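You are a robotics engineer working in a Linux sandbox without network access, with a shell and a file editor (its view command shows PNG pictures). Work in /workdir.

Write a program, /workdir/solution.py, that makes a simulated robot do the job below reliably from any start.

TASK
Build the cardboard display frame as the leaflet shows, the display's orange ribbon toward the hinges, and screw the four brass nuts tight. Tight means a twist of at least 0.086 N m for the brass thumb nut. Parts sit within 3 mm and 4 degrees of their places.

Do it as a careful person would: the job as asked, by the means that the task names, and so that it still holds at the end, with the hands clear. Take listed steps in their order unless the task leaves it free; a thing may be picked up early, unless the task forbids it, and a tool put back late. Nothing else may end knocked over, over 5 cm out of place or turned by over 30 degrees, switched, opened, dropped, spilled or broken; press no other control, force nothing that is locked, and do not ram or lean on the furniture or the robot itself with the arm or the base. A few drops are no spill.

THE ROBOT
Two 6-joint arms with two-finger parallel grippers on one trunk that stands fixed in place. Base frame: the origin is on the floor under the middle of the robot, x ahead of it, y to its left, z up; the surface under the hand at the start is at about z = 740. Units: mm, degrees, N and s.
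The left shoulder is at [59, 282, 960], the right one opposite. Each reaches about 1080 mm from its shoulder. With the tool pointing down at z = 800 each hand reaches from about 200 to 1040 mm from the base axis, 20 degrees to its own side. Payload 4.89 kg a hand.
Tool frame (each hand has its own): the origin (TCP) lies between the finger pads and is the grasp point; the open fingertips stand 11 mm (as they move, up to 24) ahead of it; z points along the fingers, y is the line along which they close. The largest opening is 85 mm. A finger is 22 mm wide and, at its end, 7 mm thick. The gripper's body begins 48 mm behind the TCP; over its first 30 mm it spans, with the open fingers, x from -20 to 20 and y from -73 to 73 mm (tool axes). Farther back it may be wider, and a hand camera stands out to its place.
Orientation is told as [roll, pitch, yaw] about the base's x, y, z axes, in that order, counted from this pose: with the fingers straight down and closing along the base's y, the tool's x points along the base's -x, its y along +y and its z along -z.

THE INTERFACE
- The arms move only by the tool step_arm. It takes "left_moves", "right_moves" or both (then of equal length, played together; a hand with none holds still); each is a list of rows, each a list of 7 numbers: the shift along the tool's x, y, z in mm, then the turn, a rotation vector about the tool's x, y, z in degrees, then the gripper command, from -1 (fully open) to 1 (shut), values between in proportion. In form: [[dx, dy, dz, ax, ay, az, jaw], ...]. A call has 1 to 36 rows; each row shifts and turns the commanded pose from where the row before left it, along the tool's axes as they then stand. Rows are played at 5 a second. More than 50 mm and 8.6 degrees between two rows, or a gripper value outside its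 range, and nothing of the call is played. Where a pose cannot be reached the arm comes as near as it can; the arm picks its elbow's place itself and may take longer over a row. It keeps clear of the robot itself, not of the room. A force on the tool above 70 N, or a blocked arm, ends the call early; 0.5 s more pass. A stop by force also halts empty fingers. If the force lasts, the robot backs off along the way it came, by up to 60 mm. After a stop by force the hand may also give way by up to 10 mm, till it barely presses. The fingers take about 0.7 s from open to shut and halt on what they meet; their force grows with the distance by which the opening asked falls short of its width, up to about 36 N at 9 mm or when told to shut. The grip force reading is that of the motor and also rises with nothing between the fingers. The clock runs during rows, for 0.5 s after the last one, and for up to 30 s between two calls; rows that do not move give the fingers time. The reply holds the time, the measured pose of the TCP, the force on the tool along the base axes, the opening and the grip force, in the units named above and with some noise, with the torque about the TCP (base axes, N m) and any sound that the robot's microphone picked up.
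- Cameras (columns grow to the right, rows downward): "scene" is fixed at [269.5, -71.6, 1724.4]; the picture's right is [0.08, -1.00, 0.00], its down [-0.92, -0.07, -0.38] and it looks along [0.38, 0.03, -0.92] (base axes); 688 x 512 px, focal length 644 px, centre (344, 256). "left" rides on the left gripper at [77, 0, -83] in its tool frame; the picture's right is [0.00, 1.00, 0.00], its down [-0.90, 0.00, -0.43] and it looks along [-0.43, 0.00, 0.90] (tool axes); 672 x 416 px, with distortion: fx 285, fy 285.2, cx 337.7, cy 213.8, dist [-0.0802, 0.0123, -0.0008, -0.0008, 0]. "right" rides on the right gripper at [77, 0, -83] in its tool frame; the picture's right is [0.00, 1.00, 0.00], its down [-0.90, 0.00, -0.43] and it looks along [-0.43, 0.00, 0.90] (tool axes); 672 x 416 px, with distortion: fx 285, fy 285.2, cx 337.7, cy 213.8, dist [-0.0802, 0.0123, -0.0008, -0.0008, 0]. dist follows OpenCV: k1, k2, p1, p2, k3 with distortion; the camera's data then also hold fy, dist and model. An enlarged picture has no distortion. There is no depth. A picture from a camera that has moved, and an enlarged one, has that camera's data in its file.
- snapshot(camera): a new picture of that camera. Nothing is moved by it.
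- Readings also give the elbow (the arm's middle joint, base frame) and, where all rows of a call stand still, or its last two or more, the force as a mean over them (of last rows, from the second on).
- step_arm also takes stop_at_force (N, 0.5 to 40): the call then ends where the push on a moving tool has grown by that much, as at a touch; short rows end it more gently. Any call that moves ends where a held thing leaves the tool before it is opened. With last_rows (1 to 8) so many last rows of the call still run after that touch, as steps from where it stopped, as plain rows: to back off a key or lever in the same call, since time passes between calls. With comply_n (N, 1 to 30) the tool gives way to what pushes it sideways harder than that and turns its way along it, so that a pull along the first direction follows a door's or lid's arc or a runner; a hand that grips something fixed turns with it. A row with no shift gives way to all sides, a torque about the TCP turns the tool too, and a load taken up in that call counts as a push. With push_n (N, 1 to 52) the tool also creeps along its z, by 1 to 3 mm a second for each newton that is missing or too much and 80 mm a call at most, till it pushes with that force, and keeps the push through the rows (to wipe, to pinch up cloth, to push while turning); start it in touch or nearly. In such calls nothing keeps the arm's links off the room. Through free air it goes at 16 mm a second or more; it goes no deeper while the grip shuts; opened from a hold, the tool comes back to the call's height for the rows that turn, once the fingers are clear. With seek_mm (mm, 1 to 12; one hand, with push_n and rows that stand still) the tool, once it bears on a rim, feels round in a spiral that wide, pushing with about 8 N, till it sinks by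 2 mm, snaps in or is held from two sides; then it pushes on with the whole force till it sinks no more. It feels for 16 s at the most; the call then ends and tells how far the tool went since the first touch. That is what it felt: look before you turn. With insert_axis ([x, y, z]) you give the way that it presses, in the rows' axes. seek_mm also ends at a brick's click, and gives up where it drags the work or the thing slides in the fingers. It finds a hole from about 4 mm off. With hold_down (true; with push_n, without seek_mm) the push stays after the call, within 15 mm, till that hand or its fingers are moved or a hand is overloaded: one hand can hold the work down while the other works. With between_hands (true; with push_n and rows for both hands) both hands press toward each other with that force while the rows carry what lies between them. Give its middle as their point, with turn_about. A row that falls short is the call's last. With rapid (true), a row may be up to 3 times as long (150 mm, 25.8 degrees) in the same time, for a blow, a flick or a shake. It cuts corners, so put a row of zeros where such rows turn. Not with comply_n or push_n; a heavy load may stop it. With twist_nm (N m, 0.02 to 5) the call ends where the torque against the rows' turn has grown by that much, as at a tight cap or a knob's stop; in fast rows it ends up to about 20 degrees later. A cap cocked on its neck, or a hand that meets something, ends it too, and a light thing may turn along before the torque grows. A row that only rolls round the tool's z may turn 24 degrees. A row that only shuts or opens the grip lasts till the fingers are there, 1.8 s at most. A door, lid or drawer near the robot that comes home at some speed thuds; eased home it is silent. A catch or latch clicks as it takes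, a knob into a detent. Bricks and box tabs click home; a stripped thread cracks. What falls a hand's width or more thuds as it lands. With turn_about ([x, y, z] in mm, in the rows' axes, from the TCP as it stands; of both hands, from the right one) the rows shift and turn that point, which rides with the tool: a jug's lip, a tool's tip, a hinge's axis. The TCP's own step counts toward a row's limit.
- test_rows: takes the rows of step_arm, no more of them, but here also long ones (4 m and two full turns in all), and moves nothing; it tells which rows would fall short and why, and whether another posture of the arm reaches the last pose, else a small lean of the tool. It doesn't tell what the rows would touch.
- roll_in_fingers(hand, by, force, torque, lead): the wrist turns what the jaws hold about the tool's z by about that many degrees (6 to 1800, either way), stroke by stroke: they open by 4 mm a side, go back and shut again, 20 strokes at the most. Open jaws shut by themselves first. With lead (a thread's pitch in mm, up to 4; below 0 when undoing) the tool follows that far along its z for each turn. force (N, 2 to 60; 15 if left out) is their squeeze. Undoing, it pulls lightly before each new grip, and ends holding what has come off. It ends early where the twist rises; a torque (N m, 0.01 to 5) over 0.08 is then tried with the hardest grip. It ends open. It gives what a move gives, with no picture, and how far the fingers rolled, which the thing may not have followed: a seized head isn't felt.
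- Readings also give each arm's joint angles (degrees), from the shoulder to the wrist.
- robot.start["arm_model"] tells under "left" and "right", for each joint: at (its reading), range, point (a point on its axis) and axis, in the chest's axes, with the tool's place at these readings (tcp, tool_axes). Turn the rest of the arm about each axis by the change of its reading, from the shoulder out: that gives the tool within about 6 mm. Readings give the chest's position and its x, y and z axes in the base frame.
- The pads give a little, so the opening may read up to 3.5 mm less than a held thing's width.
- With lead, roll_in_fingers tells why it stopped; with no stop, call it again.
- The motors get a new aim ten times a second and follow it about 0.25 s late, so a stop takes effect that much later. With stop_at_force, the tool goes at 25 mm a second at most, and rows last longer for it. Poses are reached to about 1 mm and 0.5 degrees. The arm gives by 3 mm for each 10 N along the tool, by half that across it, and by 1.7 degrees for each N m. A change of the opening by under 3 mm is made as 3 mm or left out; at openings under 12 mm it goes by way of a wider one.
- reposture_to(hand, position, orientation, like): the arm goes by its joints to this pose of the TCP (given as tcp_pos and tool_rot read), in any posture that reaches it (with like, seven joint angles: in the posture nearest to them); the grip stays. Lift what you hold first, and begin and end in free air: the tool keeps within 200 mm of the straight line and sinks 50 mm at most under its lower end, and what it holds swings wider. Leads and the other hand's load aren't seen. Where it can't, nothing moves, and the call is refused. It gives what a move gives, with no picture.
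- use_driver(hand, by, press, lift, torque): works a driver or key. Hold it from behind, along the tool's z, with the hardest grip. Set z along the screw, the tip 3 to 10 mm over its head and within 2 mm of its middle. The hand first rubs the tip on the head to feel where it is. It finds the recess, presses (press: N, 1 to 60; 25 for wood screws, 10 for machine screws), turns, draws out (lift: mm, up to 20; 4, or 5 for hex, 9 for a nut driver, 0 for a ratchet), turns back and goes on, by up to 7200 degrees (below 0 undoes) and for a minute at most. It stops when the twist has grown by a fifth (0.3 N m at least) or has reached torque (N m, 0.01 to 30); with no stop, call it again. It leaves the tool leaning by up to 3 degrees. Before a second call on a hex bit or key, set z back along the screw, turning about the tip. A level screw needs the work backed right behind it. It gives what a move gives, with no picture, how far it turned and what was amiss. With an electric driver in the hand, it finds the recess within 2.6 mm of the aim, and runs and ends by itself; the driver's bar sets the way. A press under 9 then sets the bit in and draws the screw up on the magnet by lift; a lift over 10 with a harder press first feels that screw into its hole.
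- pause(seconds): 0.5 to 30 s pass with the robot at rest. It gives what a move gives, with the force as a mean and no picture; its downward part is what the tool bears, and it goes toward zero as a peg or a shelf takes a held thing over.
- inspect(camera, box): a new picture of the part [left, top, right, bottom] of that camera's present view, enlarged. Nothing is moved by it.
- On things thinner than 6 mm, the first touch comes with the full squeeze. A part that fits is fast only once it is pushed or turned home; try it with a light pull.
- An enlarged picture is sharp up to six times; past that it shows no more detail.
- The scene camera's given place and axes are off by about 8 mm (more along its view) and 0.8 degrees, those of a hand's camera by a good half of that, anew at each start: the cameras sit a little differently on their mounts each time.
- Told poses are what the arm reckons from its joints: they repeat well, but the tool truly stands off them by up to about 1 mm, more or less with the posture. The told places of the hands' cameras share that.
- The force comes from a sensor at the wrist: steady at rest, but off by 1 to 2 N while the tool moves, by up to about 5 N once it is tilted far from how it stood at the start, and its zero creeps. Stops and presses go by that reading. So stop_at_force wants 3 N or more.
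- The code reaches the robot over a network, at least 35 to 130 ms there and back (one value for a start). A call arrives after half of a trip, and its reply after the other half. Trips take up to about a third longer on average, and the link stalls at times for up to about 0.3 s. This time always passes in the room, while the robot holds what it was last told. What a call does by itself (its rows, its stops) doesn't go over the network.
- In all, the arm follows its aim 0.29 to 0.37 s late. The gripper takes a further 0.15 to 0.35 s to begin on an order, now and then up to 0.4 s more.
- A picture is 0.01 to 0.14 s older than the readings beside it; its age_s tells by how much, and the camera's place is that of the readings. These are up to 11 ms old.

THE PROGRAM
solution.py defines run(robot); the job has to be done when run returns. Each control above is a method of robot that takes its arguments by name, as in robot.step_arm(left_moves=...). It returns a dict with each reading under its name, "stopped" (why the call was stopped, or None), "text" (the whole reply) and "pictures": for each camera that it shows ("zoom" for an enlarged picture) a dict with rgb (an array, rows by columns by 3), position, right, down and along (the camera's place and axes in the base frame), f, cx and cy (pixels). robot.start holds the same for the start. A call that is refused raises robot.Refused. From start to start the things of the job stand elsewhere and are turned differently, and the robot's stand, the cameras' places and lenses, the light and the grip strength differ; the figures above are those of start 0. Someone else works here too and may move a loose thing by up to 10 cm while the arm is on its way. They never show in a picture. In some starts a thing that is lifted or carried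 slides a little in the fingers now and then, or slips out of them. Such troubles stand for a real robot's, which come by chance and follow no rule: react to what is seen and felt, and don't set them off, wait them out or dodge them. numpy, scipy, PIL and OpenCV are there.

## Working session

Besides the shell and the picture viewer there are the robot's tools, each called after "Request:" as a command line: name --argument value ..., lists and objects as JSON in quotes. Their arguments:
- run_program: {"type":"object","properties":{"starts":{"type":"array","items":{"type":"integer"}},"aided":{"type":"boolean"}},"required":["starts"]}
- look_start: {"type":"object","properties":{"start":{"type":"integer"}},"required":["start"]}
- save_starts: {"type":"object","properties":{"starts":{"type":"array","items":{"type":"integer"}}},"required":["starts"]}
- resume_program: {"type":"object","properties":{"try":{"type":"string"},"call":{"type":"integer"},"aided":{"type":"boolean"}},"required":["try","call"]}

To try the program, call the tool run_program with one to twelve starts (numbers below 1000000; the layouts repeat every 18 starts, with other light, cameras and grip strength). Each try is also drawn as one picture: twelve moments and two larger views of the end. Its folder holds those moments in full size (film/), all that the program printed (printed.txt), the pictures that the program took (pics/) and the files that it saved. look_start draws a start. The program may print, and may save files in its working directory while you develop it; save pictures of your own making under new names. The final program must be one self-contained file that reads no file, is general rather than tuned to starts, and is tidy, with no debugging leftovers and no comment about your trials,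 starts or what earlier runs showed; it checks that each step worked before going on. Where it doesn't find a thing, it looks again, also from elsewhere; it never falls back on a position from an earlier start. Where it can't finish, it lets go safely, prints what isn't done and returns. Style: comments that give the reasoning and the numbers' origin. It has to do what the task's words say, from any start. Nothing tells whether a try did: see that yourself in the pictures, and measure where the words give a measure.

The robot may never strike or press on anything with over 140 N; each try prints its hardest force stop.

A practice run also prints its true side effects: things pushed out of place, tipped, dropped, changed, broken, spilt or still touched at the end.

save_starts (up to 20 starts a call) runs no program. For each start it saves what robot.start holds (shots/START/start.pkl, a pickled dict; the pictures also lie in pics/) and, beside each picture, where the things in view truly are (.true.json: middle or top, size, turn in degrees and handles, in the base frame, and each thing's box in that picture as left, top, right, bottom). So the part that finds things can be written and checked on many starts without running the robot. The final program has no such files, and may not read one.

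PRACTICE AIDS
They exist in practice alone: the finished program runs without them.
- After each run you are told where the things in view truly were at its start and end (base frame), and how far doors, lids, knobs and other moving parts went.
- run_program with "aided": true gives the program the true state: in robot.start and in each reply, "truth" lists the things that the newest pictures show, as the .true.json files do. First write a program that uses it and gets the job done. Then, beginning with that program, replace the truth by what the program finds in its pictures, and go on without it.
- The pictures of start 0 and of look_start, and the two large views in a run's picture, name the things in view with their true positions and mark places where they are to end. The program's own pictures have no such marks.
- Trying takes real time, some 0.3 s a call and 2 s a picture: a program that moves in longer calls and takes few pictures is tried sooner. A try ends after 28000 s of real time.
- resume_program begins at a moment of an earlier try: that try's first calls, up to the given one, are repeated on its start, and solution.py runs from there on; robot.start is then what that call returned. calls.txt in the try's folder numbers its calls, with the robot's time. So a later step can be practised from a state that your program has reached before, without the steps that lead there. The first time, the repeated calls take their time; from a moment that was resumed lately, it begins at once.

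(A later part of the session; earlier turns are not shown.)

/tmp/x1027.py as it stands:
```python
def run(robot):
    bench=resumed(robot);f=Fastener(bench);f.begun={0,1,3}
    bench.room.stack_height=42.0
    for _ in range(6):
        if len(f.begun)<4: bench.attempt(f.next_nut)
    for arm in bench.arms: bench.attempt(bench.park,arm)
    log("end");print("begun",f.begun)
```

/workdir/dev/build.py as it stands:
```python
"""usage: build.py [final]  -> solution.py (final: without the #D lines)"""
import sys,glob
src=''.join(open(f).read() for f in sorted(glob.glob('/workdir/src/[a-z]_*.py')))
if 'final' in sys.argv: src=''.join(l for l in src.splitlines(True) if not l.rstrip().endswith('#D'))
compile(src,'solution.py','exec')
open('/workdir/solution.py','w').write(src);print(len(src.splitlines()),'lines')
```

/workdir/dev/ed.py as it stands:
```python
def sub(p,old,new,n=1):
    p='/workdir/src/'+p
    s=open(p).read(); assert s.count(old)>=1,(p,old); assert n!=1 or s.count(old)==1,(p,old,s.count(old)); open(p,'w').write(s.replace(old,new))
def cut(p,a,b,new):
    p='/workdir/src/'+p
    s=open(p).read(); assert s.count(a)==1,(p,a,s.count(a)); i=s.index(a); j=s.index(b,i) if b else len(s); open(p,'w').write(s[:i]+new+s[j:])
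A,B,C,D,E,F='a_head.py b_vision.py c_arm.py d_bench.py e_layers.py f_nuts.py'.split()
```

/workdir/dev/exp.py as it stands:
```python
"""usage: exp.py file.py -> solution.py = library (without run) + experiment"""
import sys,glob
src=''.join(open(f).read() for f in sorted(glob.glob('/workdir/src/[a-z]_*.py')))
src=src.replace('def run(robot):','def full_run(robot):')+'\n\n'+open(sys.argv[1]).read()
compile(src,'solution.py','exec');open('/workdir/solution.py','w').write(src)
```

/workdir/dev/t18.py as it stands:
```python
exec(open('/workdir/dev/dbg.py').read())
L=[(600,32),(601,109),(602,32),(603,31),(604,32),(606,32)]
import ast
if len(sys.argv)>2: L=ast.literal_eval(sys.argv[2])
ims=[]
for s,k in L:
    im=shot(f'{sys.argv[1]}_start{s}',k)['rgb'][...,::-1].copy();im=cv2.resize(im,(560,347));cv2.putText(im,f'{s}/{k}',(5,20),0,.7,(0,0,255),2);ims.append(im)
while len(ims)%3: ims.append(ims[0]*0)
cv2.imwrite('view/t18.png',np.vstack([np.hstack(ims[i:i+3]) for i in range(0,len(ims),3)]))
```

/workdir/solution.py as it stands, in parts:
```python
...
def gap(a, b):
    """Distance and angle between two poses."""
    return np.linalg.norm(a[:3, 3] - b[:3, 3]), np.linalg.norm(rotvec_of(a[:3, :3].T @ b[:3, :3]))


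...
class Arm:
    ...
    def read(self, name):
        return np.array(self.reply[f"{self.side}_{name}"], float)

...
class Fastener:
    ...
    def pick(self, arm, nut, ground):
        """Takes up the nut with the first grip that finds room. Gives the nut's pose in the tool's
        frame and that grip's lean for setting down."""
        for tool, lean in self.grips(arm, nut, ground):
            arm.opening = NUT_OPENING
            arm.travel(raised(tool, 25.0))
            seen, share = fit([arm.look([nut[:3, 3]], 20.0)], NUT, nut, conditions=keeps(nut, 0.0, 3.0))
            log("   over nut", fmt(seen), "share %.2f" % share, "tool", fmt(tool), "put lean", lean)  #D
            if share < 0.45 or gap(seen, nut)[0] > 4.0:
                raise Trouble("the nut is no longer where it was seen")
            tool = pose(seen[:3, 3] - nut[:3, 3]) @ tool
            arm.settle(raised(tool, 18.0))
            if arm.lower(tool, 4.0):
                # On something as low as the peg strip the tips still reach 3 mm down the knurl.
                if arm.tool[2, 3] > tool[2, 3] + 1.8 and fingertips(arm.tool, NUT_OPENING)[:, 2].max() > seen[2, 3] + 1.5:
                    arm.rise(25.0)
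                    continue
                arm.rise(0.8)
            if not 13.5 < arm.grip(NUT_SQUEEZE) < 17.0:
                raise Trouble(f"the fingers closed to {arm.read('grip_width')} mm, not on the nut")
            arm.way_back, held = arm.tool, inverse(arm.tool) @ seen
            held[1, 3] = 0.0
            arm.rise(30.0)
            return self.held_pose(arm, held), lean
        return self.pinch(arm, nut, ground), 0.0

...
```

```bash
cd /workdir; cat runs/064_start712/log.txt | cut -c1-220
```

```text
940/9 overview plate [724.33  24.45 752.85] yaw -46.04 tilt 0.18
940/9 spots [[662.0, 16.0], [1081.0, 152.0]]
949/10    outline shares [np.float64(0.87), np.float64(0.87)]
949/12    joint [725.47  24.24 746.69] yaw -46.24 tilt 0.00 share 0.59
949/12 plate left [725.47  24.24 746.69] yaw -46.24 tilt 0.00 share 0.59
957/16    crossing [659.7  15.4 751.2] miss 0.6
957/16 nut left [660.48  15.23 748.46] yaw -42.86 tilt 91.22 share 0.83 [659.7  15.4 751.2]
965/17    over nut [660.48  15.74 748.45] yaw -43.11 tilt 92.48 share 0.37 tool [660.78  15.56 768.21] yaw 47.54 tilt 170.00 put lean 50.0
965/17 PRINT Noticed: the nut is no longer where it was seen.
965/17 TROUBLE in next_nut
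976/26 overview plate [724.31  24.46 752.9 ] yaw -46.05 tilt 0.19
976/26 spots [[1081.0, 152.0], [662.0, 16.0]]
985/27    outline shares [np.float64(0.77), np.float64(0.75)]
985/29    joint [725.53  24.31 747.1 ] yaw -46.23 tilt 0.00 share 0.59
985/29 plate left [725.53  24.31 747.1 ] yaw -46.23 tilt 0.00 share 0.59
985/29 PRINT Noticed: the left hand cannot get a view of [1081.  152.  752.].
985/29 TROUBLE in next_nut
996/38 overview plate [724.23  24.44 753.01] yaw -46.07 tilt 0.19
996/38 spots [[662.0, 16.0], [1081.0, 152.0]]
1005/39    outline shares [np.float64(0.89), np.float64(0.89)]
1005/41    joint [725.5   24.24 746.84] yaw -46.25 tilt 0.00 share 0.60
1005/41 plate left [725.5   24.24 746.84] yaw -46.25 tilt 0.00 share 0.60
1013/45    crossing [659.4  15.  752.3] miss 0.5
1013/45 nut left [660.45  15.11 748.51] yaw -44.24 tilt 91.71 share 0.83 [659.4  15.  752.3]
1021/46    over nut [660.65  15.72 748.5 ] yaw -44.44 tilt 92.85 share 0.38 tool [660.75  15.43 768.26] yaw 46.34 tilt 170.00 put lean 50.0
1021/46 PRINT Noticed: the nut is no longer where it was seen.
1021/46 TROUBLE in next_nut
1032/55 overview plate [724.31  24.44 752.88] yaw -46.06 tilt 0.19
1032/55 spots [[662.0, 16.0], [1081.0, 152.0]]
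1041/56    outline shares [np.float64(0.89), np.float64(0.88)]
1041/58    joint [725.48  24.36 746.83] yaw -46.24 tilt 0.00 share 0.60
1041/58 plate left [725.48  24.36 746.83] yaw -46.24 tilt 0.00 share 0.60
1048/62    crossing [660.5  15.4 750.2] miss 0.9
1048/62 nut left [660.56  15.25 748.36] yaw -42.79 tilt 90.29 share 0.83 [660.5  15.4 750.2]
1058/63    over nut [660.6   15.37 748.36] yaw -43.93 tilt 91.70 share 0.38 tool [660.86  15.57 768.12] yaw 47.45 tilt 170.00 put lean 50.0
1058/63 PRINT Noticed: the nut is no longer where it was seen.
1058/63 TROUBLE in next_nut
1069/72 overview plate [724.3   24.43 752.9 ] yaw -46.07 tilt 0.19
1069/72 spots [[662.0, 16.0], [1081.0, 152.0]]
1090/84 overview plate None
1090/84 spots [[662.0, 16.0], [1081.0, 152.0]]
1090/84 overview plate [724.57  26.08 749.63] yaw -45.87 tilt 0.13
1090/84 spots [[759.0, 26.0], [740.0, 46.0], [662.0, 16.0], [1081.0, 152.0], [659.0, 17.0]]
1101/85    outline shares [np.float64(0.89), np.float64(0.88)]
1101/87    joint [725.6   24.24 746.75] yaw -46.25 tilt 0.00 share 0.59
1101/87 plate left [725.6   24.24 746.75] yaw -46.25 tilt 0.00 share 0.59
1109/91    crossing [795.1  -2.9 774.8] miss 0.0
1109/91 nut left [795.02  -2.98 775.27] yaw 0.02 tilt 2.37 share 0.96 [795.1  -2.9 774.8]
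1112/92    nut on stud 0 [-0.5   0.47 28.01] yaw 46.26 tilt 1.64 share 0.97 off expected [-0.    0.21 -0.51]
1116/93    outline shares [np.float64(0.85), np.float64(0.83)]
1116/95    joint [725.63  24.31 746.99] yaw -46.25 tilt 0.00 share 0.60
1116/95 plate left [725.63  24.31 746.99] yaw -46.25 tilt 0.00 share 0.60
1124/99    crossing [700.8  94.9 774.8] miss 0.1
1124/99 nut left [700.16  94.63 775.94] yaw -0.03 tilt 2.66 share 0.96 [700.8  94.9 774.8]
1126/100    nut on stud 3 [-0.7  -0.37 28.65] yaw 46.23 tilt 1.34 share 0.96 off expected [ 0.09  0.48 -0.29]
1130/100 end
1130/100 PRINT begun {0, 1, 3}
```

```bash
cd /workdir; grep -h "over nut" runs/0[3-6]*/log.txt | sed 's/.*share \([0-9.]*\).*/\1/' | sort | awk '{b=int($1*10)/10; c[b]++} END{for(k in c) print k, c[k]}' | sort -n; grep "over nut" runs/0[3-6]*/log.txt | awk '{for(i=1;i<=NF;i++) if($i=="share" && $(i+1)<0.6) print}' | cut -c1-200
```

```text
0 17
0.1 5
0.2 1
0.3 8
0.4 5
0.5 8
0.6 13
0.7 29
0.8 33
0.9 358
1 219
runs/033_start199/log.txt:396/149    over nut [725.97 165.63 747.45] yaw -0.04 tilt 0.87 share 0.00 tool [725.97 165.63 768.48] yaw -135.00 tilt 180.00 put lean 0.0
runs/036_start216/log.txt:494/162    over nut [ 669.27 -102.92  747.53] yaw 0.01 tilt 0.49 share 0.00 tool [ 669.27 -102.92  768.56] yaw -120.00 tilt 180.00 put lean 0.0
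runs/036_start218/log.txt:373/135    over nut [ 650.57 -287.1   747.56] yaw 0.01 tilt 1.16 share 0.00 tool [ 650.57 -287.1   768.59] yaw -150.00 tilt 180.00 put lean 0.0
runs/044_start303/log.txt:835/252    over nut [623.65 -89.12 747.86] yaw 21.66 tilt 88.08 share 0.00 tool [639.06 -85.25 765.11] yaw -165.90 tilt 130.00 put lean -25.0
runs/044_start305/log.txt:359/132    over nut [543.11  10.34 747.79] yaw 0.00 tilt 0.84 share 0.00 tool [543.11  10.34 768.82] yaw -120.00 tilt 180.00 put lean 0.0
runs/044_start306/log.txt:370/138    over nut [736.83 123.3  747.82] yaw 0.00 tilt 0.97 share 0.00 tool [736.83 123.3  768.85] yaw -120.00 tilt 180.00 put lean 0.0
runs/044_start307/log.txt:434/150    over nut [726.23 165.23 746.94] yaw -0.02 tilt 0.85 share 0.00 tool [726.23 165.23 767.97] yaw -150.00 tilt 180.00 put lean 0.0
runs/045_start312/log.txt:540/171    over nut [ 646.51 -202.22  746.72] yaw -0.04 tilt 0.83 share 0.00 tool [ 646.51 -202.22  767.75] yaw -120.00 tilt 180.00 put lean 0.0
runs/045_start323/log.txt:473/160    over nut [543.04  10.62 746.7 ] yaw 0.01 tilt 1.84 share 0.00 tool [543.04  10.62 767.73] yaw -150.00 tilt 180.00 put lean 0.0
runs/046_start409/log.txt:516/180    over nut [861.56   4.43 748.11] yaw 0.00 tilt 0.19 share 0.00 tool [861.56   4.43 769.14] yaw -165.00 tilt 180.00 put lean 0.0
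runs/047_start413/log.txt:590/190    over nut [823.03 142.33 747.43] yaw 0.01 tilt 0.60 share 0.00 tool [823.03 142.33 768.46] yaw -90.00 tilt 180.00 put lean 0.0
runs/047_start415/log.txt:736/245    over nut [545.9  -32.94 744.37] yaw -49.96 tilt 95.16 share 0.27 tool [552.22 -24.79 762.53] yaw -133.14 tilt 135.00 put lean -25.0
runs/047_start415/log.txt:786/274    over nut [543.43 -34.69 748.25] yaw -0.15 tilt 167.18 share 0.44 tool [555.27 -32.43 767.8 ] yaw -173.75 tilt 135.00 put lean -25.0
runs/047_start415/log.txt:1392/630    over nut [544.45 -33.94 747.51] yaw 7.24 tilt 32.94 share 0.40 tool [547.34 -40.86 765.78] yaw -67.13 tilt 165.00 put lean 15.0
runs/048_start509/log.txt:431/153    over nut [367.81  75.35 746.87] yaw 0.03 tilt 0.64 share 0.00 tool [367.81  75.35 767.9 ] yaw -90.00 tilt 180.00 put lean 0.0
runs/061_start1030/log.txt:386/135    over nut [ 711.49 -271.33  746.3 ] yaw 0.10 tilt 1.33 share 0.00 tool [ 711.49 -271.33  767.33] yaw -105.00 tilt 180.00 put lean 0.0
runs/063_start700/log.txt:867/310    over nut [612.46  91.25 747.65] yaw 1.16 tilt 1.57 share 0.44 tool [610.61  90.43 768.68] yaw -120.00 tilt 180.00 put lean 0.0
runs/063_start700/log.txt:909/328    over nut [613.59  92.39 747.18] yaw -0.04 tilt 2.61 share 0.51 tool [612.63  91.6  768.21] yaw -120.00 tilt 180.00 put lean 0.0
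runs/063_start703/log.txt:860/270    over nut [692.89  14.03 769.31] yaw 50.74 tilt 88.19 share 0.54 tool [685.37  18.84 789.19] yaw 146.63 tilt 155.00 put lean 50.0
runs/063_start703/log.txt:966/310    over nut [639.35  94.32 753.47] yaw 0.33 tilt 10.69 share 0.54 tool [639.46  94.29 774.5 ] yaw -150.00 tilt 180.00 put lean 10.0
runs/063_start703/log.txt:974/311    over nut [640.08  94.44 753.47] yaw -0.01 tilt 11.44 share 0.51 tool [639.46  94.29 774.5 ] yaw -75.00 tilt 180.00 put lean 10.0
runs/063_start703/log.txt:1012/319    over nut [652.21 139.97 747.5 ] yaw 0.02 tilt 1.38 share 0.00 tool [652.21 139.97 768.53] yaw -150.00 tilt 180.00 put lean 0.0
runs/063_start704/log.txt:1023/351    over nut [ 727.69 -125.77  752.44] yaw 0.50 tilt 10.26 share 0.00 tool [ 727.69 -125.77  773.47] yaw -120.00 tilt 180.00 put lean 10.0
runs/063_start704/log.txt:1077/370    over nut [ 728.81 -113.28  752.21] yaw -0.77 tilt 11.01 share 0.58 tool [ 730.68 -112.07  773.97] yaw -135.00 tilt 170.00 put lean 0.0
runs/063_start707/log.txt:699/238    over nut [677.69  10.93 769.4 ] yaw 39.88 tilt 87.07 share 0.49 tool [669.57  19.62 789.31] yaw 131.29 tilt 155.00 put lean 50.0
runs/063_start709/log.txt:919/305    over nut [772.2  -20.72 772.91] yaw -36.28 tilt 93.67 share 0.54 tool [778.04 -11.97 792.74] yaw 57.86 tilt 160.00 put lean 50.0
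runs/063_start711/log.txt:391/145    over nut [545.48  30.34 746.94] yaw -0.01 tilt 1.16 share 0.00 tool [545.48  30.34 767.97] yaw -150.00 tilt 180.00 put lean 0.0
runs/063_start712/log.txt:470/166    over nut [757.67  -3.23 769.33] yaw -45.46 tilt 88.05 share 0.43 tool [749.37 -11.13 789.3 ] yaw -137.43 tilt 155.00 put lean 50.0
runs/063_start712/log.txt:719/243    over nut [660.31  15.58 748.  ] yaw -43.05 tilt 91.40 share 0.16 tool [664.64  19.61 767.97] yaw 47.40 tilt 155.00 put lean 50.0
runs/063_start712/log.txt:853/309    over nut [760.27  -4.97 768.99] yaw 34.65 tilt 92.93 share 0.58 tool [765.03 -12.74 789.01] yaw -58.24 tilt 155.00 put lean 50.0
runs/063_start712/log.txt:964/339    over nut [661.35  16.14 748.37] yaw -45.06 tilt 91.81 share 0.18 tool [664.64  19.56 768.3 ] yaw 46.48 tilt 155.00 put lean 50.0
runs/063_start712/log.txt:1049/390    over nut [660.55  15.68 748.01] yaw -42.94 tilt 90.18 share 0.17 tool [667.06  21.86 768.08] yaw 47.11 tilt 155.00 put lean 50.0
runs/063_start712/log.txt:1183/465    over nut [660.49  15.37 747.87] yaw -42.66 tilt 89.57 share 0.17 tool [667.15  22.06 767.91] yaw 46.62 tilt 155.00 put lean 50.0
runs/063_start716/log.txt:527/184    over nut [616.05 -76.6  744.37] yaw 0.12 tilt 177.68 share 0.39 tool [623.75 -76.61 767.33] yaw -0.00 tilt 155.00 put lean 50.0
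runs/063_start716/log.txt:639/226    over nut [806.78 -54.85 747.16] yaw -26.25 tilt 91.86 share 0.52 tool [802.38 -64.08 767.12] yaw -115.04 tilt 155.00 put lean 50.0
runs/063_start716/log.txt:877/293    over nut [616.6  -76.64 744.78] yaw 0.02 tilt 178.90 share 0.35 tool [623.76 -76.78 767.79] yaw -0.00 tilt 155.00 put lean 50.0
runs/063_start716/log.txt:918/311    over nut [615.89 -76.59 744.26] yaw 0.13 tilt 178.42 share 0.35 tool [623.65 -76.73 767.25] yaw -0.00 tilt 155.00 put lean 50.0
runs/063_start716/log.txt:973/340    over nut [615.4  -77.5  743.74] yaw -0.09 tilt 177.96 share 0.11 tool [621.76 -71.52 766.71] yaw 45.00 tilt 155.00 put lean 50.0
runs/063_start716/log.txt:1090/403    over nut [615.54 -76.69 743.98] yaw -0.02 tilt 178.58 share 0.38 tool [623.74 -76.82 766.99] yaw -0.00 tilt 155.00 put lean 50.0
runs/063_start716/log.txt:1193/462    over nut [615.28 -76.6  743.89] yaw -0.05 tilt 179.17 share 0.39 tool [623.91 -76.62 766.94] yaw -0.00 tilt 155.00 put lean 50.0
runs/063_start717/log.txt:828/266    over nut [625.67 -82.73 747.24] yaw 0.02 tilt 0.94 share 0.00 tool [625.67 -82.73 768.27] yaw -90.00 tilt 180.00 put lean 0.0
runs/064_start712/log.txt:965/17    over nut [660.48  15.74 748.45] yaw -43.11 tilt 92.48 share 0.37 tool [660.78  15.56 768.21] yaw 47.54 tilt 170.00 put lean 50.0
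runs/064_start712/log.txt:1021/46    over nut [660.65  15.72 748.5 ] yaw -44.44 tilt 92.85 share 0.38 tool [660.75  15.43 768.26] yaw 46.34 tilt 170.00 put lean 50.0
runs/064_start712/log.txt:1058/63    over nut [660.6   15.37 748.36] yaw -43.93 tilt 91.70 share 0.38 tool [660.86  15.57 768.12] yaw 47.45 tilt 170.00 put lean 50.0
```

```bash
cd /workdir; python dev/t18.py 064 "[(712,14),(712,16),(712,17)]"
```

```text
(no output)
```

View /workdir/view/t18.png

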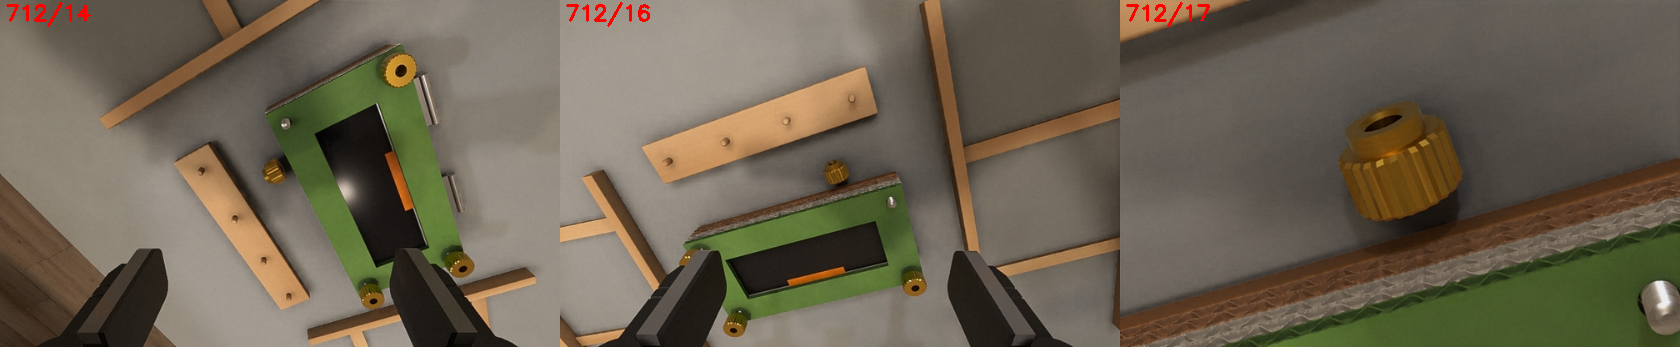

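```bash
cd /workdir; cat > /tmp/e2.py <<'EOF'
exec(open('/workdir/dev/ed.py').read())
sub(F,'''            if share < 0.45 or gap(seen, nut)[0] > 4.0:
''','''            # The stack may hide half of a nut beside it; one that is gone shows no edges at all.
            if share < 0.2 or gap(seen, nut)[0] > 4.0:
''')
EOF
python /tmp/e2.py; python dev/res.py 063_start712 /tmp/x1027.py | cut -c1-50; grep -n "share < 0.2 or" solution.py
```

```text
364.9 [['315', '363.8', 's', 'step_arm'], ['316', 
1728:            if share < 0.2 or gap(seen, nut)[0] > 4.0:
```

Request:
resume_program --try "063_start712" --call 773

```text
start 712: the program ran to its end; ended at 1053 s after 80 calls; force stops 0; side effects: none; picture: runs/065_start712/film.png
truly, at the start (base frame, mm): oak back plate middle [730.0, 30.0, 756.0], turned -45.0 degrees; brown spacer sheet middle [539.0, 88.0, 754.0], turned -44.0 degrees; brown spacer sheet middle [890.0, -83.0, 754.0], turned -52.0 degrees; white frame sheet middle [804.0, -152.0, 754.0], turned -53.0 degrees; white frame sheet middle [617.0, 166.0, 754.0], turned -44.0 degrees; green bezel sheet middle [746.0, 186.0, 754.0], turned 145.0 degrees; display panel middle [806.0, 106.0, 747.0], turned -42.0 degrees; brass thumb nut middle [910.0, 45.0, 746.0], turned -15.0 degrees; brass thumb nut middle [564.0, -30.0, 746.0], turned -43.0 degrees; brass thumb nut middle [617.0, -108.0, 746.0], turned 40.0 degrees; brass thumb nut middle [601.0, -64.0, 746.0], turned 83.0 degrees; sheet rest middle [617.0, 166.0, 746.0], turned -45.0 degrees; peg strip middle [658.0, -42.0, 747.0], turned -45.0 degrees; sheet rest middle [847.0, -118.0, 746.0], turned -51.0 degrees; mailer left inner wall middle [945.0, -273.0, 741.0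], turned to 0.0 degrees (shut 90.0, open 0.0); mailer left front ear middle [939.0, -390.0, 741.0], turned to -0.0 degrees (shut 90.0, open 0.0)
truly, at the end (base frame, mm): oak back plate middle [731.0, 30.0, 756.0], turned -46.0 degrees; brown spacer sheet middle [725.0, 24.0, 752.0], turned -46.0 degrees; brown spacer sheet middle [725.0, 24.0, 749.0], turned -46.0 degrees; white frame sheet middle [726.0, 25.0, 759.0], turned -46.0 degrees; white frame sheet middle [725.0, 24.0, 756.0], turned -46.0 degrees; green bezel sheet middle [726.0, 24.0, 763.0], turned 134.0 degrees; display panel middle [725.0, 25.0, 754.0], turned -46.0 degrees; brass thumb nut middle [795.0, -3.0, 774.0], turned 6.0 degrees; brass thumb nut middle [751.0, -46.0, 774.0], turned -91.0 degrees; brass thumb nut middle [656.0, 52.0, 774.0], turned -32.0 degrees; brass thumb nut middle [700.0, 95.0, 774.0], turned -56.0 degrees; sheet rest middle [615.0, 163.0, 746.0], turned -45.0 degrees
truly, parts that move: mailer left inner wall turns from 90 (shut) to 0 (open) degrees: 0 at the start, 0 to 0 on the way, 0 at the end; mailer left front ear turns from 90 (shut) to 0 (open) degrees: -0 at the start, -0 to -0 on the way, -0 at the end
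begun {0, 1, 2, 3}
```

```bash
cd /workdir; cat runs/065_start712/log.txt | cut -c1-200 | grep -v "outline\|joint"; sed 's/f.begun={0,1,3}/f.begun={1,2,3}/' /tmp/x1027.py > /tmp/x716.py; python dev/res.py 063_start716 /tmp/x716.py | cut -c1-50; awk '$2>836 && $2<847' runs/063_start716/calls.txt | head -8
```

```text
940/9 overview plate [724.24  24.43 752.98] yaw -46.07 tilt 0.19
940/9 spots [[662.0, 16.0], [1081.0, 152.0]]
950/12 plate left [725.55  24.43 747.03] yaw -46.22 tilt 0.00 share 0.57
959/16    crossing [659.7  15.4 751.2] miss 0.6
959/16 nut left [660.39  15.18 748.55] yaw -42.85 tilt 90.89 share 0.80 [659.7  15.4 751.2]
968/17    over nut [660.7   15.7  748.54] yaw -43.16 tilt 92.14 share 0.36 tool [660.69  15.51 768.3 ] yaw 47.44 tilt 170.00 put lean 50.0
976/18    nut held [ 2.89 -0.13 18.63] yaw 87.72 tilt 97.03 share 0.56 was [ 3.09  0.   18.4 ] free [ 1.64 -0.14 20.51] yaw 88.80 tilt 94.95 w 16.1 24.1
976/18    lay anew [ 633.58 -116.79  765.23] yaw 47.44 tilt 130.00 nut [ 644.39 -104.82  755.47] yaw -27.10 tilt 32.97
980/18    stop left 982.1 stopped in row 8 (left hand): the force on the tool changed by as much as was asked; the commanded pose now li [ 1.1 -1.3  1.3]
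996/21 plate right [726.03  24.04 746.77] yaw -46.53 tilt 0.00 share 0.60
1005/25    crossing [ 642.3 -109.3  749.2] miss 0.4
1005/25 nut right [ 642.15 -109.8   747.29] yaw 0.00 tilt 0.33 share 0.94 [ 642.3 -109.3  749.2]
1008/26    over nut [ 641.74 -109.77  747.26] yaw -0.00 tilt 1.22 share 0.99 tool [ 642.15 -109.8   768.32] yaw -120.00 tilt 180.00 put lean 0.0
1017/27    nut held [-0.05 -0.03 20.77] yaw -120.10 tilt 178.68 share 0.93 was [ 0.21  0.   20.64] free [-1.54 -0.17 22.7 ] yaw -120.11 tilt 178.88 w 15.6 20.5
1023/28    near studs [-0.42 -0.19  0.  ] share 1.00
1023/29    nut held [-0.13 -0.04 20.9 ] yaw -120.10 tilt 178.24 share 0.93 was [-0.05 -0.03 20.77] free [-1.68 -0.18 22.94] yaw -120.10 tilt 178.35 w 15.6 20.4
1025/29    stop right 1027.0 stopped in row 4 (right hand): the force on the tool changed by as much as was asked; the commanded pose now l [-0.8  0.3  0.6]
1027/29    on stud 2 touched True sunk 3.57 [-0.46 -0.24] [-0.8  0.3  0.6]
1030/29    stroke 0 [656.1  51.5 796.7] [-0.7  0.4  2.4] [-0.08 -0.13  0.02] 15.6
1042/29    stroke 1 [656.   51.3 795.9] [-1.3  1.   2. ] [-0.05 -0.05  0.01] 16.1
1048/30    nut on stud 2 [ 0.22 -1.3  27.78] yaw 46.49 tilt 2.59 share 0.90 off expected [ 0.05 -0.11 -0.45]
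1053/30 end
1053/30 PRINT begun {0, 1, 2, 3}
351.5 [['299', '350.4', 's', 'step_arm'], ['300', 
692 836.1 s step_arm
693 837.4 s step_arm
694 838.8 s step_arm
695 840.1 s pause
696 840.1 s inspect
697 845.7 s step_arm
698 845.8 s inspect
699 845.9 s inspect
```

Request:
resume_program --try "063_start716" --call 696

```text
start 716: the program ran to its end; ended at 992 s after 106 calls; force stops 0; side effects: none; picture: runs/066_start716/film.png
truly, at the start (base frame, mm): oak back plate middle [655.0, -30.0, 756.0], turned -51.0 degrees; brown spacer sheet middle [435.0, 7.0, 754.0], turned -44.0 degrees; brown spacer sheet middle [821.0, -137.0, 754.0], turned -49.0 degrees; white frame sheet middle [739.0, -210.0, 754.0], turned -50.0 degrees; white frame sheet middle [513.0, 84.0, 754.0], turned -44.0 degrees; green bezel sheet middle [592.0, 161.0, 754.0], turned -45.0 degrees; display panel middle [737.0, 56.0, 747.0], turned 114.0 degrees; brass thumb nut middle [616.0, -148.0, 754.0], turned -151.0 degrees; brass thumb nut middle [843.0, -58.0, 746.0], turned -10.0 degrees; brass thumb nut middle [527.0, -182.0, 746.0], turned -36.0 degrees; brass thumb nut middle [614.0, -220.0, 746.0], turned -128.0 degrees; sheet rest middle [513.0, 84.0, 746.0], turned -45.0 degrees; peg strip middle [587.0, -113.0, 747.0], turned -45.0 degrees; frame leaflet middle [955.0, 109.0, 873.0], turned -52.0 degrees; sheet rest middle [780.0, -173.0, 746.0], turned -48.0 degrees; mailer left inner wall middle [874.0, -344.0, 741.0], turned to 0.0 degrees (shut 90.0, open 0.0)
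truly, at the end (base frame, mm): oak back plate middle [655.0, -29.0, 756.0], turned -52.0 degrees; brown spacer sheet middle [649.0, -35.0, 749.0], turned -52.0 degrees; brown spacer sheet middle [649.0, -34.0, 752.0], turned -52.0 degrees; white frame sheet middle [649.0, -35.0, 756.0], turned -52.0 degrees; white frame sheet middle [649.0, -34.0, 759.0], turned -52.0 degrees; green bezel sheet middle [649.0, -34.0, 763.0], turned -52.0 degrees; display panel middle [649.0, -35.0, 754.0], turned -52.0 degrees; brass thumb nut middle [632.0, 39.0, 774.0], turned 9.0 degrees; brass thumb nut middle [666.0, -107.0, 774.0], turned -3.0 degrees; brass thumb nut middle [583.0, 1.0, 774.0], turned 154.0 degrees; brass thumb nut middle [715.0, -69.0, 774.0], turned 41.0 degrees; door middle [475.0, 829.0, 999.0], turned to 0.0 degrees (shut 0.0, open 100.0)
truly, parts that move: mailer left inner wall turns from 90 (shut) to 0 (open) degrees: 0 at the start, 0 to 0 on the way, 0 at the end; door turns from 0 (shut) to 100 (open) degrees: 0 at the start, 0 to 0 on the way, 0 at the end; mailer left front ear turns from 90 (shut) to 0 (open) degrees: -0 at the start, -0 to -0 on the way, -0 at the end; mailer left wall top turns from 90 (shut) to 0 (open) degrees: 0 at the start, 0 to 0 on the way, 0 at the end
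begun {0, 1, 2, 3}
```

```bash
cd /workdir; cat runs/066_start716/log.txt | cut -c1-160 | grep "over nut\|held\|PRINT\|stop"; python dev/build.py final; python dev/names.py | grep -v "unused local"; grep -n "#D\|log(\|pickle\|open(\|truth\|start 0\|trial" solution.py; python -m pyflakes solution.py 2>&1 | head; awk 'length>140' solution.py | wc -l; cat src/e_layers.py | grep -v "#D"
```

```text
870/17    over nut [616.57 -76.57 744.1 ] yaw -0.07 tilt 178.33 share 0.85 tool [609.28 -83.78 766.34] yaw -135.00 tilt 170.00 put lean 50.0
879/18    nut held [-5.9   0.01 23.83] yaw -134.52 tilt 9.55 share 0.76 was [-5.96  0.   23.88] free [-4.68 -0.02 21.99] yaw -134.63 tilt 8.41 w 15.7 16.7
883/18    stop right 885.5 stopped in row 8 (right hand): the force on the tool changed by as much as was asked; the commanded pose now l [ 1.2 -0.3  0.4]
912/26    over nut [718.02  40.11 748.36] yaw 11.69 tilt 93.54 share 0.89 tool [719.49  31.58 768.36] yaw -78.68 tilt 155.00 put lean 50.0
921/27    nut held [ 0.25  0.01 22.38] yaw -81.44 tilt 113.92 share 0.78 was [-0.02  0.   22.28] free [-1.68  0.07 25.19] yaw -82.05 tilt 114.11 w 15.7 16.6
928/27    stop left 930.5 stopped in row 8 (left hand): the force on the tool changed by as much as was asked; the commanded pose now li [-0.8 -2.3  0.8]
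949/35    over nut [773.91  55.32 747.2 ] yaw 0.03 tilt 1.24 share 1.00 tool [774.    55.49 768.25] yaw -150.00 tilt 180.00 put lean 0.0
958/36    nut held [-0.58  0.03 21.32] yaw -150.23 tilt 178.08 share 1.00 was [-0.4  0.  21.2] free [-1.83  0.06 22.92] yaw -150.23 tilt 178.14 w 16.0 16.1
963/38    nut held [-0.66  0.06 21.4 ] yaw -150.21 tilt 177.09 share 0.87 was [-0.58  0.03 21.32] free [-1.49  0.08 22.45] yaw -150.21 tilt 177.01 w 16.0 15.6
965/38    stop left 966.2 stopped in row 4 (left hand): the force on the tool changed by as much as was asked; the commanded pose now li [-1.  -0.3  1.9]
992/39 PRINT begun {0, 1, 2, 3}
1902 lines
unused globals {'run'}
max line 138
110:    return np.minimum(0.5 * np.log(r * g / b ** 2), 1.4)
135:        self.log = np.log(self.rgb + 12.0)
187:            self.slopes[fresh] = np.stack(np.gradient(np.log(rgb + 12.0), axis=(0, 1)), -2)[fresh]
217:        log = np.log(self.rgb + 12.0)
284:    slope = 2 * np.sqrt((np.gradient(np.log(profile + 12.0), axis=1) ** 2).mean(-1))
python3.13: No module named pyflakes
0

# ---------------------------------------------------------------- laying the sheets and the display

# A way to take a part somewhere: the arm, its tool's pose in the part's frame, the part's goal.
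Carry = namedtuple("Carry", "arm grasp goal")


def overlap(part, frame, other, other_frame):
    """Whether two parts' outlines, seen from above, come within 3 mm of each other."""
    boxes = [(tuple(f[:2, 3]), tuple(2 * p.half + 3.0), yaw_of(f)) for p, f in ((part, frame), (other, other_frame))]
    return cv2.rotatedRectangleIntersection(*boxes)[0] != cv2.INTERSECT_NONE


def corner_errors(part, frame, goal):
    """How far the part's corners lie from their places, in the goal's axes."""
    offset = inverse(goal) @ frame
    offset = offset @ flat_pose((0, 0, 0), wrap(yaw_of(offset), part.period) - yaw_of(offset))
    return carry(offset, part.corners) - part.corners


class Stacker:
    """Lays the layers on the plate one by one, and looks at each before it fetches the next."""

    def __init__(self, bench):
        self.bench, self.room = bench, bench.room
        # Where parts were taken from; others can be set aside there.
        self.vacated = []
        # The arms and grip directions with which the present layer has been tried.
        self.tries = []
        # The part that was taken up and has not been laid down as meant.
        self.load = None
        # Each new look at a layer is from another side, which moves the hand's shadow and the glare.
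        self.swings = None
        # How often its part has been drawn aside. Twice keeps whatever it pushes along within 5 cm.
        self.draws = 0

    def lay_all(self):
        for part, top in LAYERS:
            # None stands for a check that failed: the part may lie on the stack then, so no other is brought.
            in_place, self.tries, self.draws = False, [], 0
            self.swings = itertools.cycle((0.0, 15.0, -15.0, 30.0, -30.0))
            for _ in range(12):
                if in_place is False:
                    self.attempt(self.bring, part, top)
                in_place = self.attempt(self.check, part, top)
                if in_place:
                    break
            else:
                return
            self.bench.level += 1

    def attempt(self, step, *arguments):
        """Runs a step, and then sees to a part that it lost or had to put down."""
        result = self.bench.attempt(step, *arguments)
        for _ in range(3):
            if self.load is not None:
                self.bench.attempt(self.retrieve)
        return result

    def retrieve(self):
        """Looks below the hand for the sheet that it had. One that lies partly on the plate is set
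        aside, as it would hide the studs and be buried by the next."""
        arm, plate = self.bench.active, self.bench.plate
        part, self.load = self.load, None
        if part is not DISPLAY:
            below = flat_pose([*arm.aim[:2, 3], plate[2, 3] + STUD_TOP / 2], yaw_of(arm.aim))
            frame = self.sight(arm, part, below, [raised(plate, STUD_TOP)], 70.0)[0]
            if overlap(part, frame, PLATE, plate) and level_gap(frame, plate) > 10.0:
                print(f"The {part.name} lies partly on the plate.")
                self.set_aside(part, frame)

    def plan(self, part, source, goals, arms):
        """Ways to carry the part, best first. The fingers close across its width, 8 mm down its
        sides, 7 on the display's 7.3 mm flange; over the stack they stay above the layer below.
        To gain reach or to miss something, the hand may lean, or take it 22 mm off its middle,
        toward the camera so that this end stays in view. What has failed counts as worse."""
        plate, depth = self.bench.plate, 7.0 if part is DISPLAY else 8.0
        if part is not DISPLAY and level_gap(source, plate) < 80.0:
            depth = np.clip(source[2, 3] - plate[2, 3] - self.bench.stack_top - 0.5, 3.0, depth)
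        leans = (0, -8, 8, -16, 16, -24, 24) if depth > 5.0 else (0,)
        goals = [goal @ flat_pose((0, 0, 0), yaw) for goal in goals for yaw in np.arange(0.0, 360.0, part.period)]
        options = []
        for arm, flip, lean, shift in itertools.product(arms, (0, 180), leans, (0, 22)):
            axes = tool_axes(flip, lean)
            tip = -shift * heading(flip) - (depth - 11.0 * abs(np.sin(np.radians(lean)))) * UP
            grasp = pose(tip - finger_reach(2 * part.half[1]) * axes[:, 2], axes)
            for goal in goals:
                ends = (source @ grasp, goal @ grasp)
                if all(self.room.allows(arm, raised(end, height)) for end in ends for height in (0.0, 50.0)):
                    cost = sum(arm.strain(end) + abs(arm.posture(end)[1]) / 50 for end in ends)
                    cost += 15.0 * sum(other is arm and ends[0][:3, 0] @ facing > 0.0 for other, facing in self.tries)
                    options.append((cost + abs(lean) + shift / 3 + gap(source, goal)[1] / 10, Carry(arm, grasp, goal)))
        return [way for _, way in sorted(options, key=lambda option: option[0])]

    def bring(self, part, top):
        """Fetches a part of this kind and lays it at that height, or first clears the way to it."""
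        bench = self.bench
        if bench.stale or not bench.loose[part]:
            bench.survey(part)
        others = [(other, frame) for other in (BEZEL, FRAME, SPACER) if other is not part for frame in bench.loose[other]]
        if not bench.loose[part]:
            print(f"The {part.name} is not to be seen; it may lie under another part.")
            unmoved = [item for item in others if all(level_gap(item[1], place) > 35.0 for place in self.vacated)]
            return self.set_aside(*unmoved[0]) if unmoved else None
        # Of two like sheets, one that touches the plate goes first, and then the one that lies freer.
        sources = sorted(bench.loose[part], key=lambda source: (not overlap(part, source, PLATE, bench.plate),
                                                                sum(overlap(part, source, *item) for item in others)))
        for other, frame in others:
            # Sheets rest higher than the display, so where they overlap it they lie on top.
            if part is DISPLAY and overlap(part, sources[0], other, frame):
                self.set_aside(other, frame)
        for source in sources:
            for way in self.plan(part, source, [raised(bench.plate, top)], bench.arms)[:1]:
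                arm = bench.use(way.arm)
                blocked = STACK.shows_green(bench.measure_stack(arm), raised(bench.plate, bench.stack_top))
                goals = [raised(bench.plate, top)]
                frame, view = self.sight(arm, part, source, goals)
                if part is BEZEL or not (blocked or part.shows_green(view, frame)):
                    return self.place(arm, part, *self.pick(arm, part, frame, goals))
                print("The green bezel lies in the way.")
                bench.survey(BEZEL)
                return self.set_aside(BEZEL, bench.loose[BEZEL][0]) if bench.loose[BEZEL] else None
        raise Trouble(f"the {part.name} lies out of reach")

    def set_aside(self, part, source):
        """Moves a sheet that is in the way to where another one lay, so that it can be taken again."""
        bench = self.bench
        lying = [(PLATE, bench.plate)] + [(other, frame) for other, frames in bench.loose.items() for frame in frames]
        places = [place for place in self.vacated if not any(overlap(SPACER, place, *item) for item in lying)]
        ways = self.plan(part, source, places, bench.arms)
        if not ways:
            raise Trouble(f"there is no place within reach to set the {part.name} aside")
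        arm = bench.use(ways[0].arm)
        held, goal = self.pick(arm, part, self.sight(arm, part, source, places)[0], places)
        arm.travel(raised(goal, 25.0) @ inverse(held), hang=8.0)
        arm.lower(raised(goal, -2.0) @ inverse(self.held_pose(arm, part, held)), 4.0)
        self.release(arm, part)
        bench.loose[part].append(goal)
        self.tries = []

    def sight(self, arm, part, guess, goals, radius=45.0):
        """The pose of a loose part as the hand sees it from above, and that view."""
        arm.opening = FULL_OPEN
        ways = self.plan(part, guess, goals, [arm])
        yaw = yaw_of(guess @ ways[0].grasp) + 180.0 if ways else arm.bearing(guess[:3, 3])
        # From another side the lamp's glare lies elsewhere.
        for swing in (0.0, 110.0):
            arm.travel(self.room.viewpoint(arm, guess[:3, 3], 130.0, yaw + swing))
            view = arm.look(carry(guess, part.corners), radius)
            for frame in part.sight(view, guess, radius):
                self.room.include(carry(frame, part.corners))
                return frame, view
        self.tries.append((arm, -heading(yaw)))
        raise Trouble(f"the {part.name} is no longer where it was seen")

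    def pick(self, arm, part, frame, goals):
        """Takes up the part. Gives its pose in the tool's frame, and the goal that suits this grip."""
        bench, width = self.bench, 2 * part.half[1]
        arm.opening = min(FULL_OPEN, width + 14.0)
        tried, seen = [], frame
        for way in self.plan(part, frame, goals, [arm]):
            if any(abs(way.grasp[0, 3] - x) < 12.0 for x in tried):
                continue
            tried.append(way.grasp[0, 3])
            arm.travel(raised(seen @ way.grasp, 35.0))
            self.tries.append((arm, arm.aim[:3, 0]))
            seen = part.follow(arm.look(carry(seen, part.corners), 10.0), seen)
            if seen is None:
                raise Trouble(f"the {part.name} is no longer where it was seen")
            arm.settle(raised(seen @ way.grasp, 25.0))
            if arm.lower(seen @ way.grasp, 4.0):
                if carry(inverse(seen), fingertips(arm.tool, arm.opening))[:, 2].min() > -2.2:
                    arm.rise(30.0)
                    continue
                # The tips stand on something low enough; as they close they reach out further.
                arm.rise(finger_reach(width) - finger_reach(arm.opening))
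            # 4 mm under the width gives 18 N: firm, and far from crushing the card.
            if abs(arm.grip(width - 4.0) - width) > 2.5:
                raise Trouble(f"the fingers closed to {arm.read('grip_width')} mm, not on the {part.name}")
            self.load, arm.way_back, held = part, arm.tool, inverse(arm.tool) @ seen
            arm.rise(35.0)
            bench.loose[part] = [other for other in bench.loose[part] if level_gap(other, frame) > 46.0]
            if part is not DISPLAY and tilt_of(seen) < 2.0:
                self.vacated.append(seen)
            return self.held_pose(arm, part, held), way.goal
        if tried and level_gap(seen, bench.plate) > 45.0 and self.draws < 2:
            self.draws += 1
            self.draw_clear(arm, part, *self.sight(arm, part, seen, goals))
        raise Trouble(f"the fingers found no free place on the {part.name}")

    def draw_clear(self, arm, part, frame, view):
        """Shut fingertips draw a hemmed-in part some 20 mm off the plate, or else toward its freer side.
        They go into a sheet's window, 11 mm or more from its edge, or press on the display's middle."""
        bench, middle, yaw = self.bench, frame[:3, 3], yaw_of(frame)
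        ground = Ground([view], frame, bench.table_z)
        away = (middle - bench.plate[:3, 3]) * overlap(part, frame, PLATE, bench.plate)
        across = min(heading(yaw + np.array([-90.0, 90.0])),
                     key=lambda way: ground.crowding(middle + (part.half[1] + 25.0) * way, yaw) - way @ away / 10)
        if part is DISPLAY:
            self.touch(arm, middle, yaw, 4.0)
            # Five rows let the push build up.
            arm.play([arm.aim] * 5 + arm.path(arm.aim, pose(25.0 * across) @ arm.aim, 2.0), push_n=5.0)
        else:
            self.touch(arm, np.array([*middle[:2], carry(frame, part.corners)[:, 2].min() - 1.0]), yaw, 4.0)
            arm.move(pose(35.0 * across) @ arm.aim, step=3.0, stop_at_force=10.0)
        arm.rise(25.0)

    @staticmethod
    def held_pose(arm, part, held, sharp=False):
        """Where the part lies in the hand now; it may have slid."""
        view = arm.look(carry(arm.tool @ held, part.corners), 10.0)
        frame = part.follow(view, arm.tool_at(view) @ held, (8.0,) + part.reaches)
        if frame is None:
            raise Trouble(f"the {part.name} is not in the hand as it was")
        frame = arm.sharpen(part, frame) if sharp else frame
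        return inverse(arm.tool_at(view)) @ frame

    def check_studs(self, arm, part, held, goal):
        """With the load in hand, stops just short, where the camera sees two studs past its end.
        Gives the goal as they show it."""
        plate = self.bench.plate
        over = arm.cleared(goal @ inverse(held), hang=8.0)
        eye = carry(inverse(plate), (over @ arm.mount @ arm.correction)[:3, 3])
        side = np.sign(plate[:3, 0] @ over[:3, 0])
        end = np.array([side * part.half[0], 0.0, (over @ held)[2, 3] - plate[2, 3]])
        hidden = side * (eye[0] + (end[0] - eye[0]) * (eye[2] - STUD_TOP) / (eye[2] - end[2]))
        arm.travel(pose(-side * plate[:3, 0] * max(0.0, hidden + 7.0 - HOLES[0, 0])) @ over, hang=8.0)
        shift = self.bench.stud_shift(arm, HOLES[HOLES[:, 0] * side > 0])
        arm.move(over)
        return pose(shift) @ goal

    def place(self, arm, part, held, goal):
        """Lines the part up 2.5 mm over the studs' tips, or the display over the window that its back
        fits in, lowers it by touch and lets go. If it catches, it is lifted and measured anew."""
        bench = self.bench
        goal = self.check_studs(arm, part, held, goal)
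        tips_z = bench.plate[2, 3] + STUD_TOP
        for retries in range(4, -1, -1):
            held = self.held_pose(arm, part, held, sharp=True)
            seated = goal @ inverse(held)
            # The fingertips stand below a sheet, so it is let go a little high and slides the rest.
            spare = fingertips(seated, arm.read("grip_width"))[:, 2].min() - bench.plate[2, 3] - bench.stack_top
            target = raised(seated, -1.0 if part is DISPLAY else max(0.0, 0.7 - spare))
            hover = raised(seated, 9.0 if part is DISPLAY else tips_z + 2.5 + part.thickness - goal[2, 3])
            if arm.lower(hover, 5.0):
                raise Trouble(f"the {part.name} met something above its place")
            arm.settle(hover)
            touched = arm.lower(arm.aim @ inverse(hover) @ target, 6.0)
            short = arm.tool[2, 3] - target[2, 3]
            entered = tips_z - (arm.tool @ held)[2, 3] + part.thickness
            down = not touched or short < 3.0
            if part is DISPLAY:
                # No stud guides it, and each landing errs anew by the arm's 1 mm steps.
                done = down and np.abs(corner_errors(part, arm.tool @ held, goal)[:, :2]).max() < 0.85 - 0.1 * retries
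            else:
                # A sheet that binds with the studs already in its holes frees itself when let go.
                done = down or entered > (5.0 if retries > 2 else 1.5)
            if done:
                return self.release(arm, part)
            arm.rise(hover[2, 3] + 2.0 - arm.aim[2, 3])
        raise Trouble(f"the {part.name} does not go down into its place")

    def release(self, arm, part):
        self.load = arm.way_back = None
        arm.grip(min(FULL_OPEN, 2 * part.half[1] + 12.0))
        arm.rise(25.0)

    def on_stack(self, arm, part, top, swing):
        """The pose of this layer's part on the stack, or None, and the view that shows it.
        The layer below may be of the same kind; it lies a whole sheet lower."""
        goal = raised(self.bench.plate, top)
        for end in (0, 1, -1):
            view, below = self.bench.view_stack(arm, end, swing), []
            for frame in part.sight(view, goal, 70.0):
                if all(level_gap(frame, other) > 5.0 for other in below):
                    frame = arm.sharpen(part, frame)
                    if (part, round(top - 3.6, 1)) not in LAYERS or frame[2, 3] > goal[2, 3] - 1.8:
                        return frame, view
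                    below.append(frame)
        return None, view

    def check(self, part, top):
        """Tells whether the part lies in its place. A sheet that hangs on the studs is pressed home,
        one that lies on them in any other way is set aside, and the display is laid again."""
        bench = self.bench
        arm, pressed = bench.use(bench.active), False
        for swing in itertools.islice(self.swings, 5):
            frame, view = self.on_stack(arm, part, top, swing)
            if frame is None:
                return False
            errors = corner_errors(part, frame, raised(bench.plate, top))
            # Down means that no corner stands half a sheet too high.
            down = errors[:, 2].max() < (2.5 if pressed else 1.8)
            # A part that lies well off its place may hide the studs; else they have to show.
            if (down or part is DISPLAY) and not bench.fit_plate(arm, view, bench.level + 1) and np.abs(errors[:, :2]).max() < 10.0:
                continue
            goal = raised(bench.plate, top)
            offset = np.abs(corner_errors(part, frame, goal)[:, :2]).max()
            # The frames' windows leave the display 1.2 mm all round.
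            if down and offset < (0.9 if part is DISPLAY else 1.5):
                return True
            pressed = not (pressed or down or part is DISPLAY or offset > 3.0)
            if pressed:
                self.press(arm, frame, goal)
                continue
            print(f"The {part.name} lies amiss on the stack.")
            if part is not DISPLAY:
                self.set_aside(part, frame)
                return False
            self.place(arm, part, *self.pick(arm, part, frame, [goal]))
        raise Trouble(f"the {part.name} does not show in its place")

    def press(self, arm, frame, goal):
        """Presses lightly on each end bar, between the studs; the higher end first."""
        for spot in sorted(carry(frame, [[-69.5, 0.0, 0.0], [69.5, 0.0, 0.0]]), key=lambda point: -point[2]):
            self.touch(arm, np.array([*spot[:2], goal[2, 3]]), yaw_of(goal) + 90.0, 7.0)
            arm.rise(20.0)

    @staticmethod
    def touch(arm, spot, yaw, force):
        """Shut fingertips, their broad side along that yaw, come down on the spot with that force."""
        arm.opening, bearing = 0.0, arm.bearing(spot)
        tool = pose(spot + finger_reach(0.0) * UP, tool_axes(bearing + wrap(yaw - bearing, 180.0)))
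        arm.travel(arm.cleared(tool))
        arm.lower(raised(tool, -2.0), force)
```

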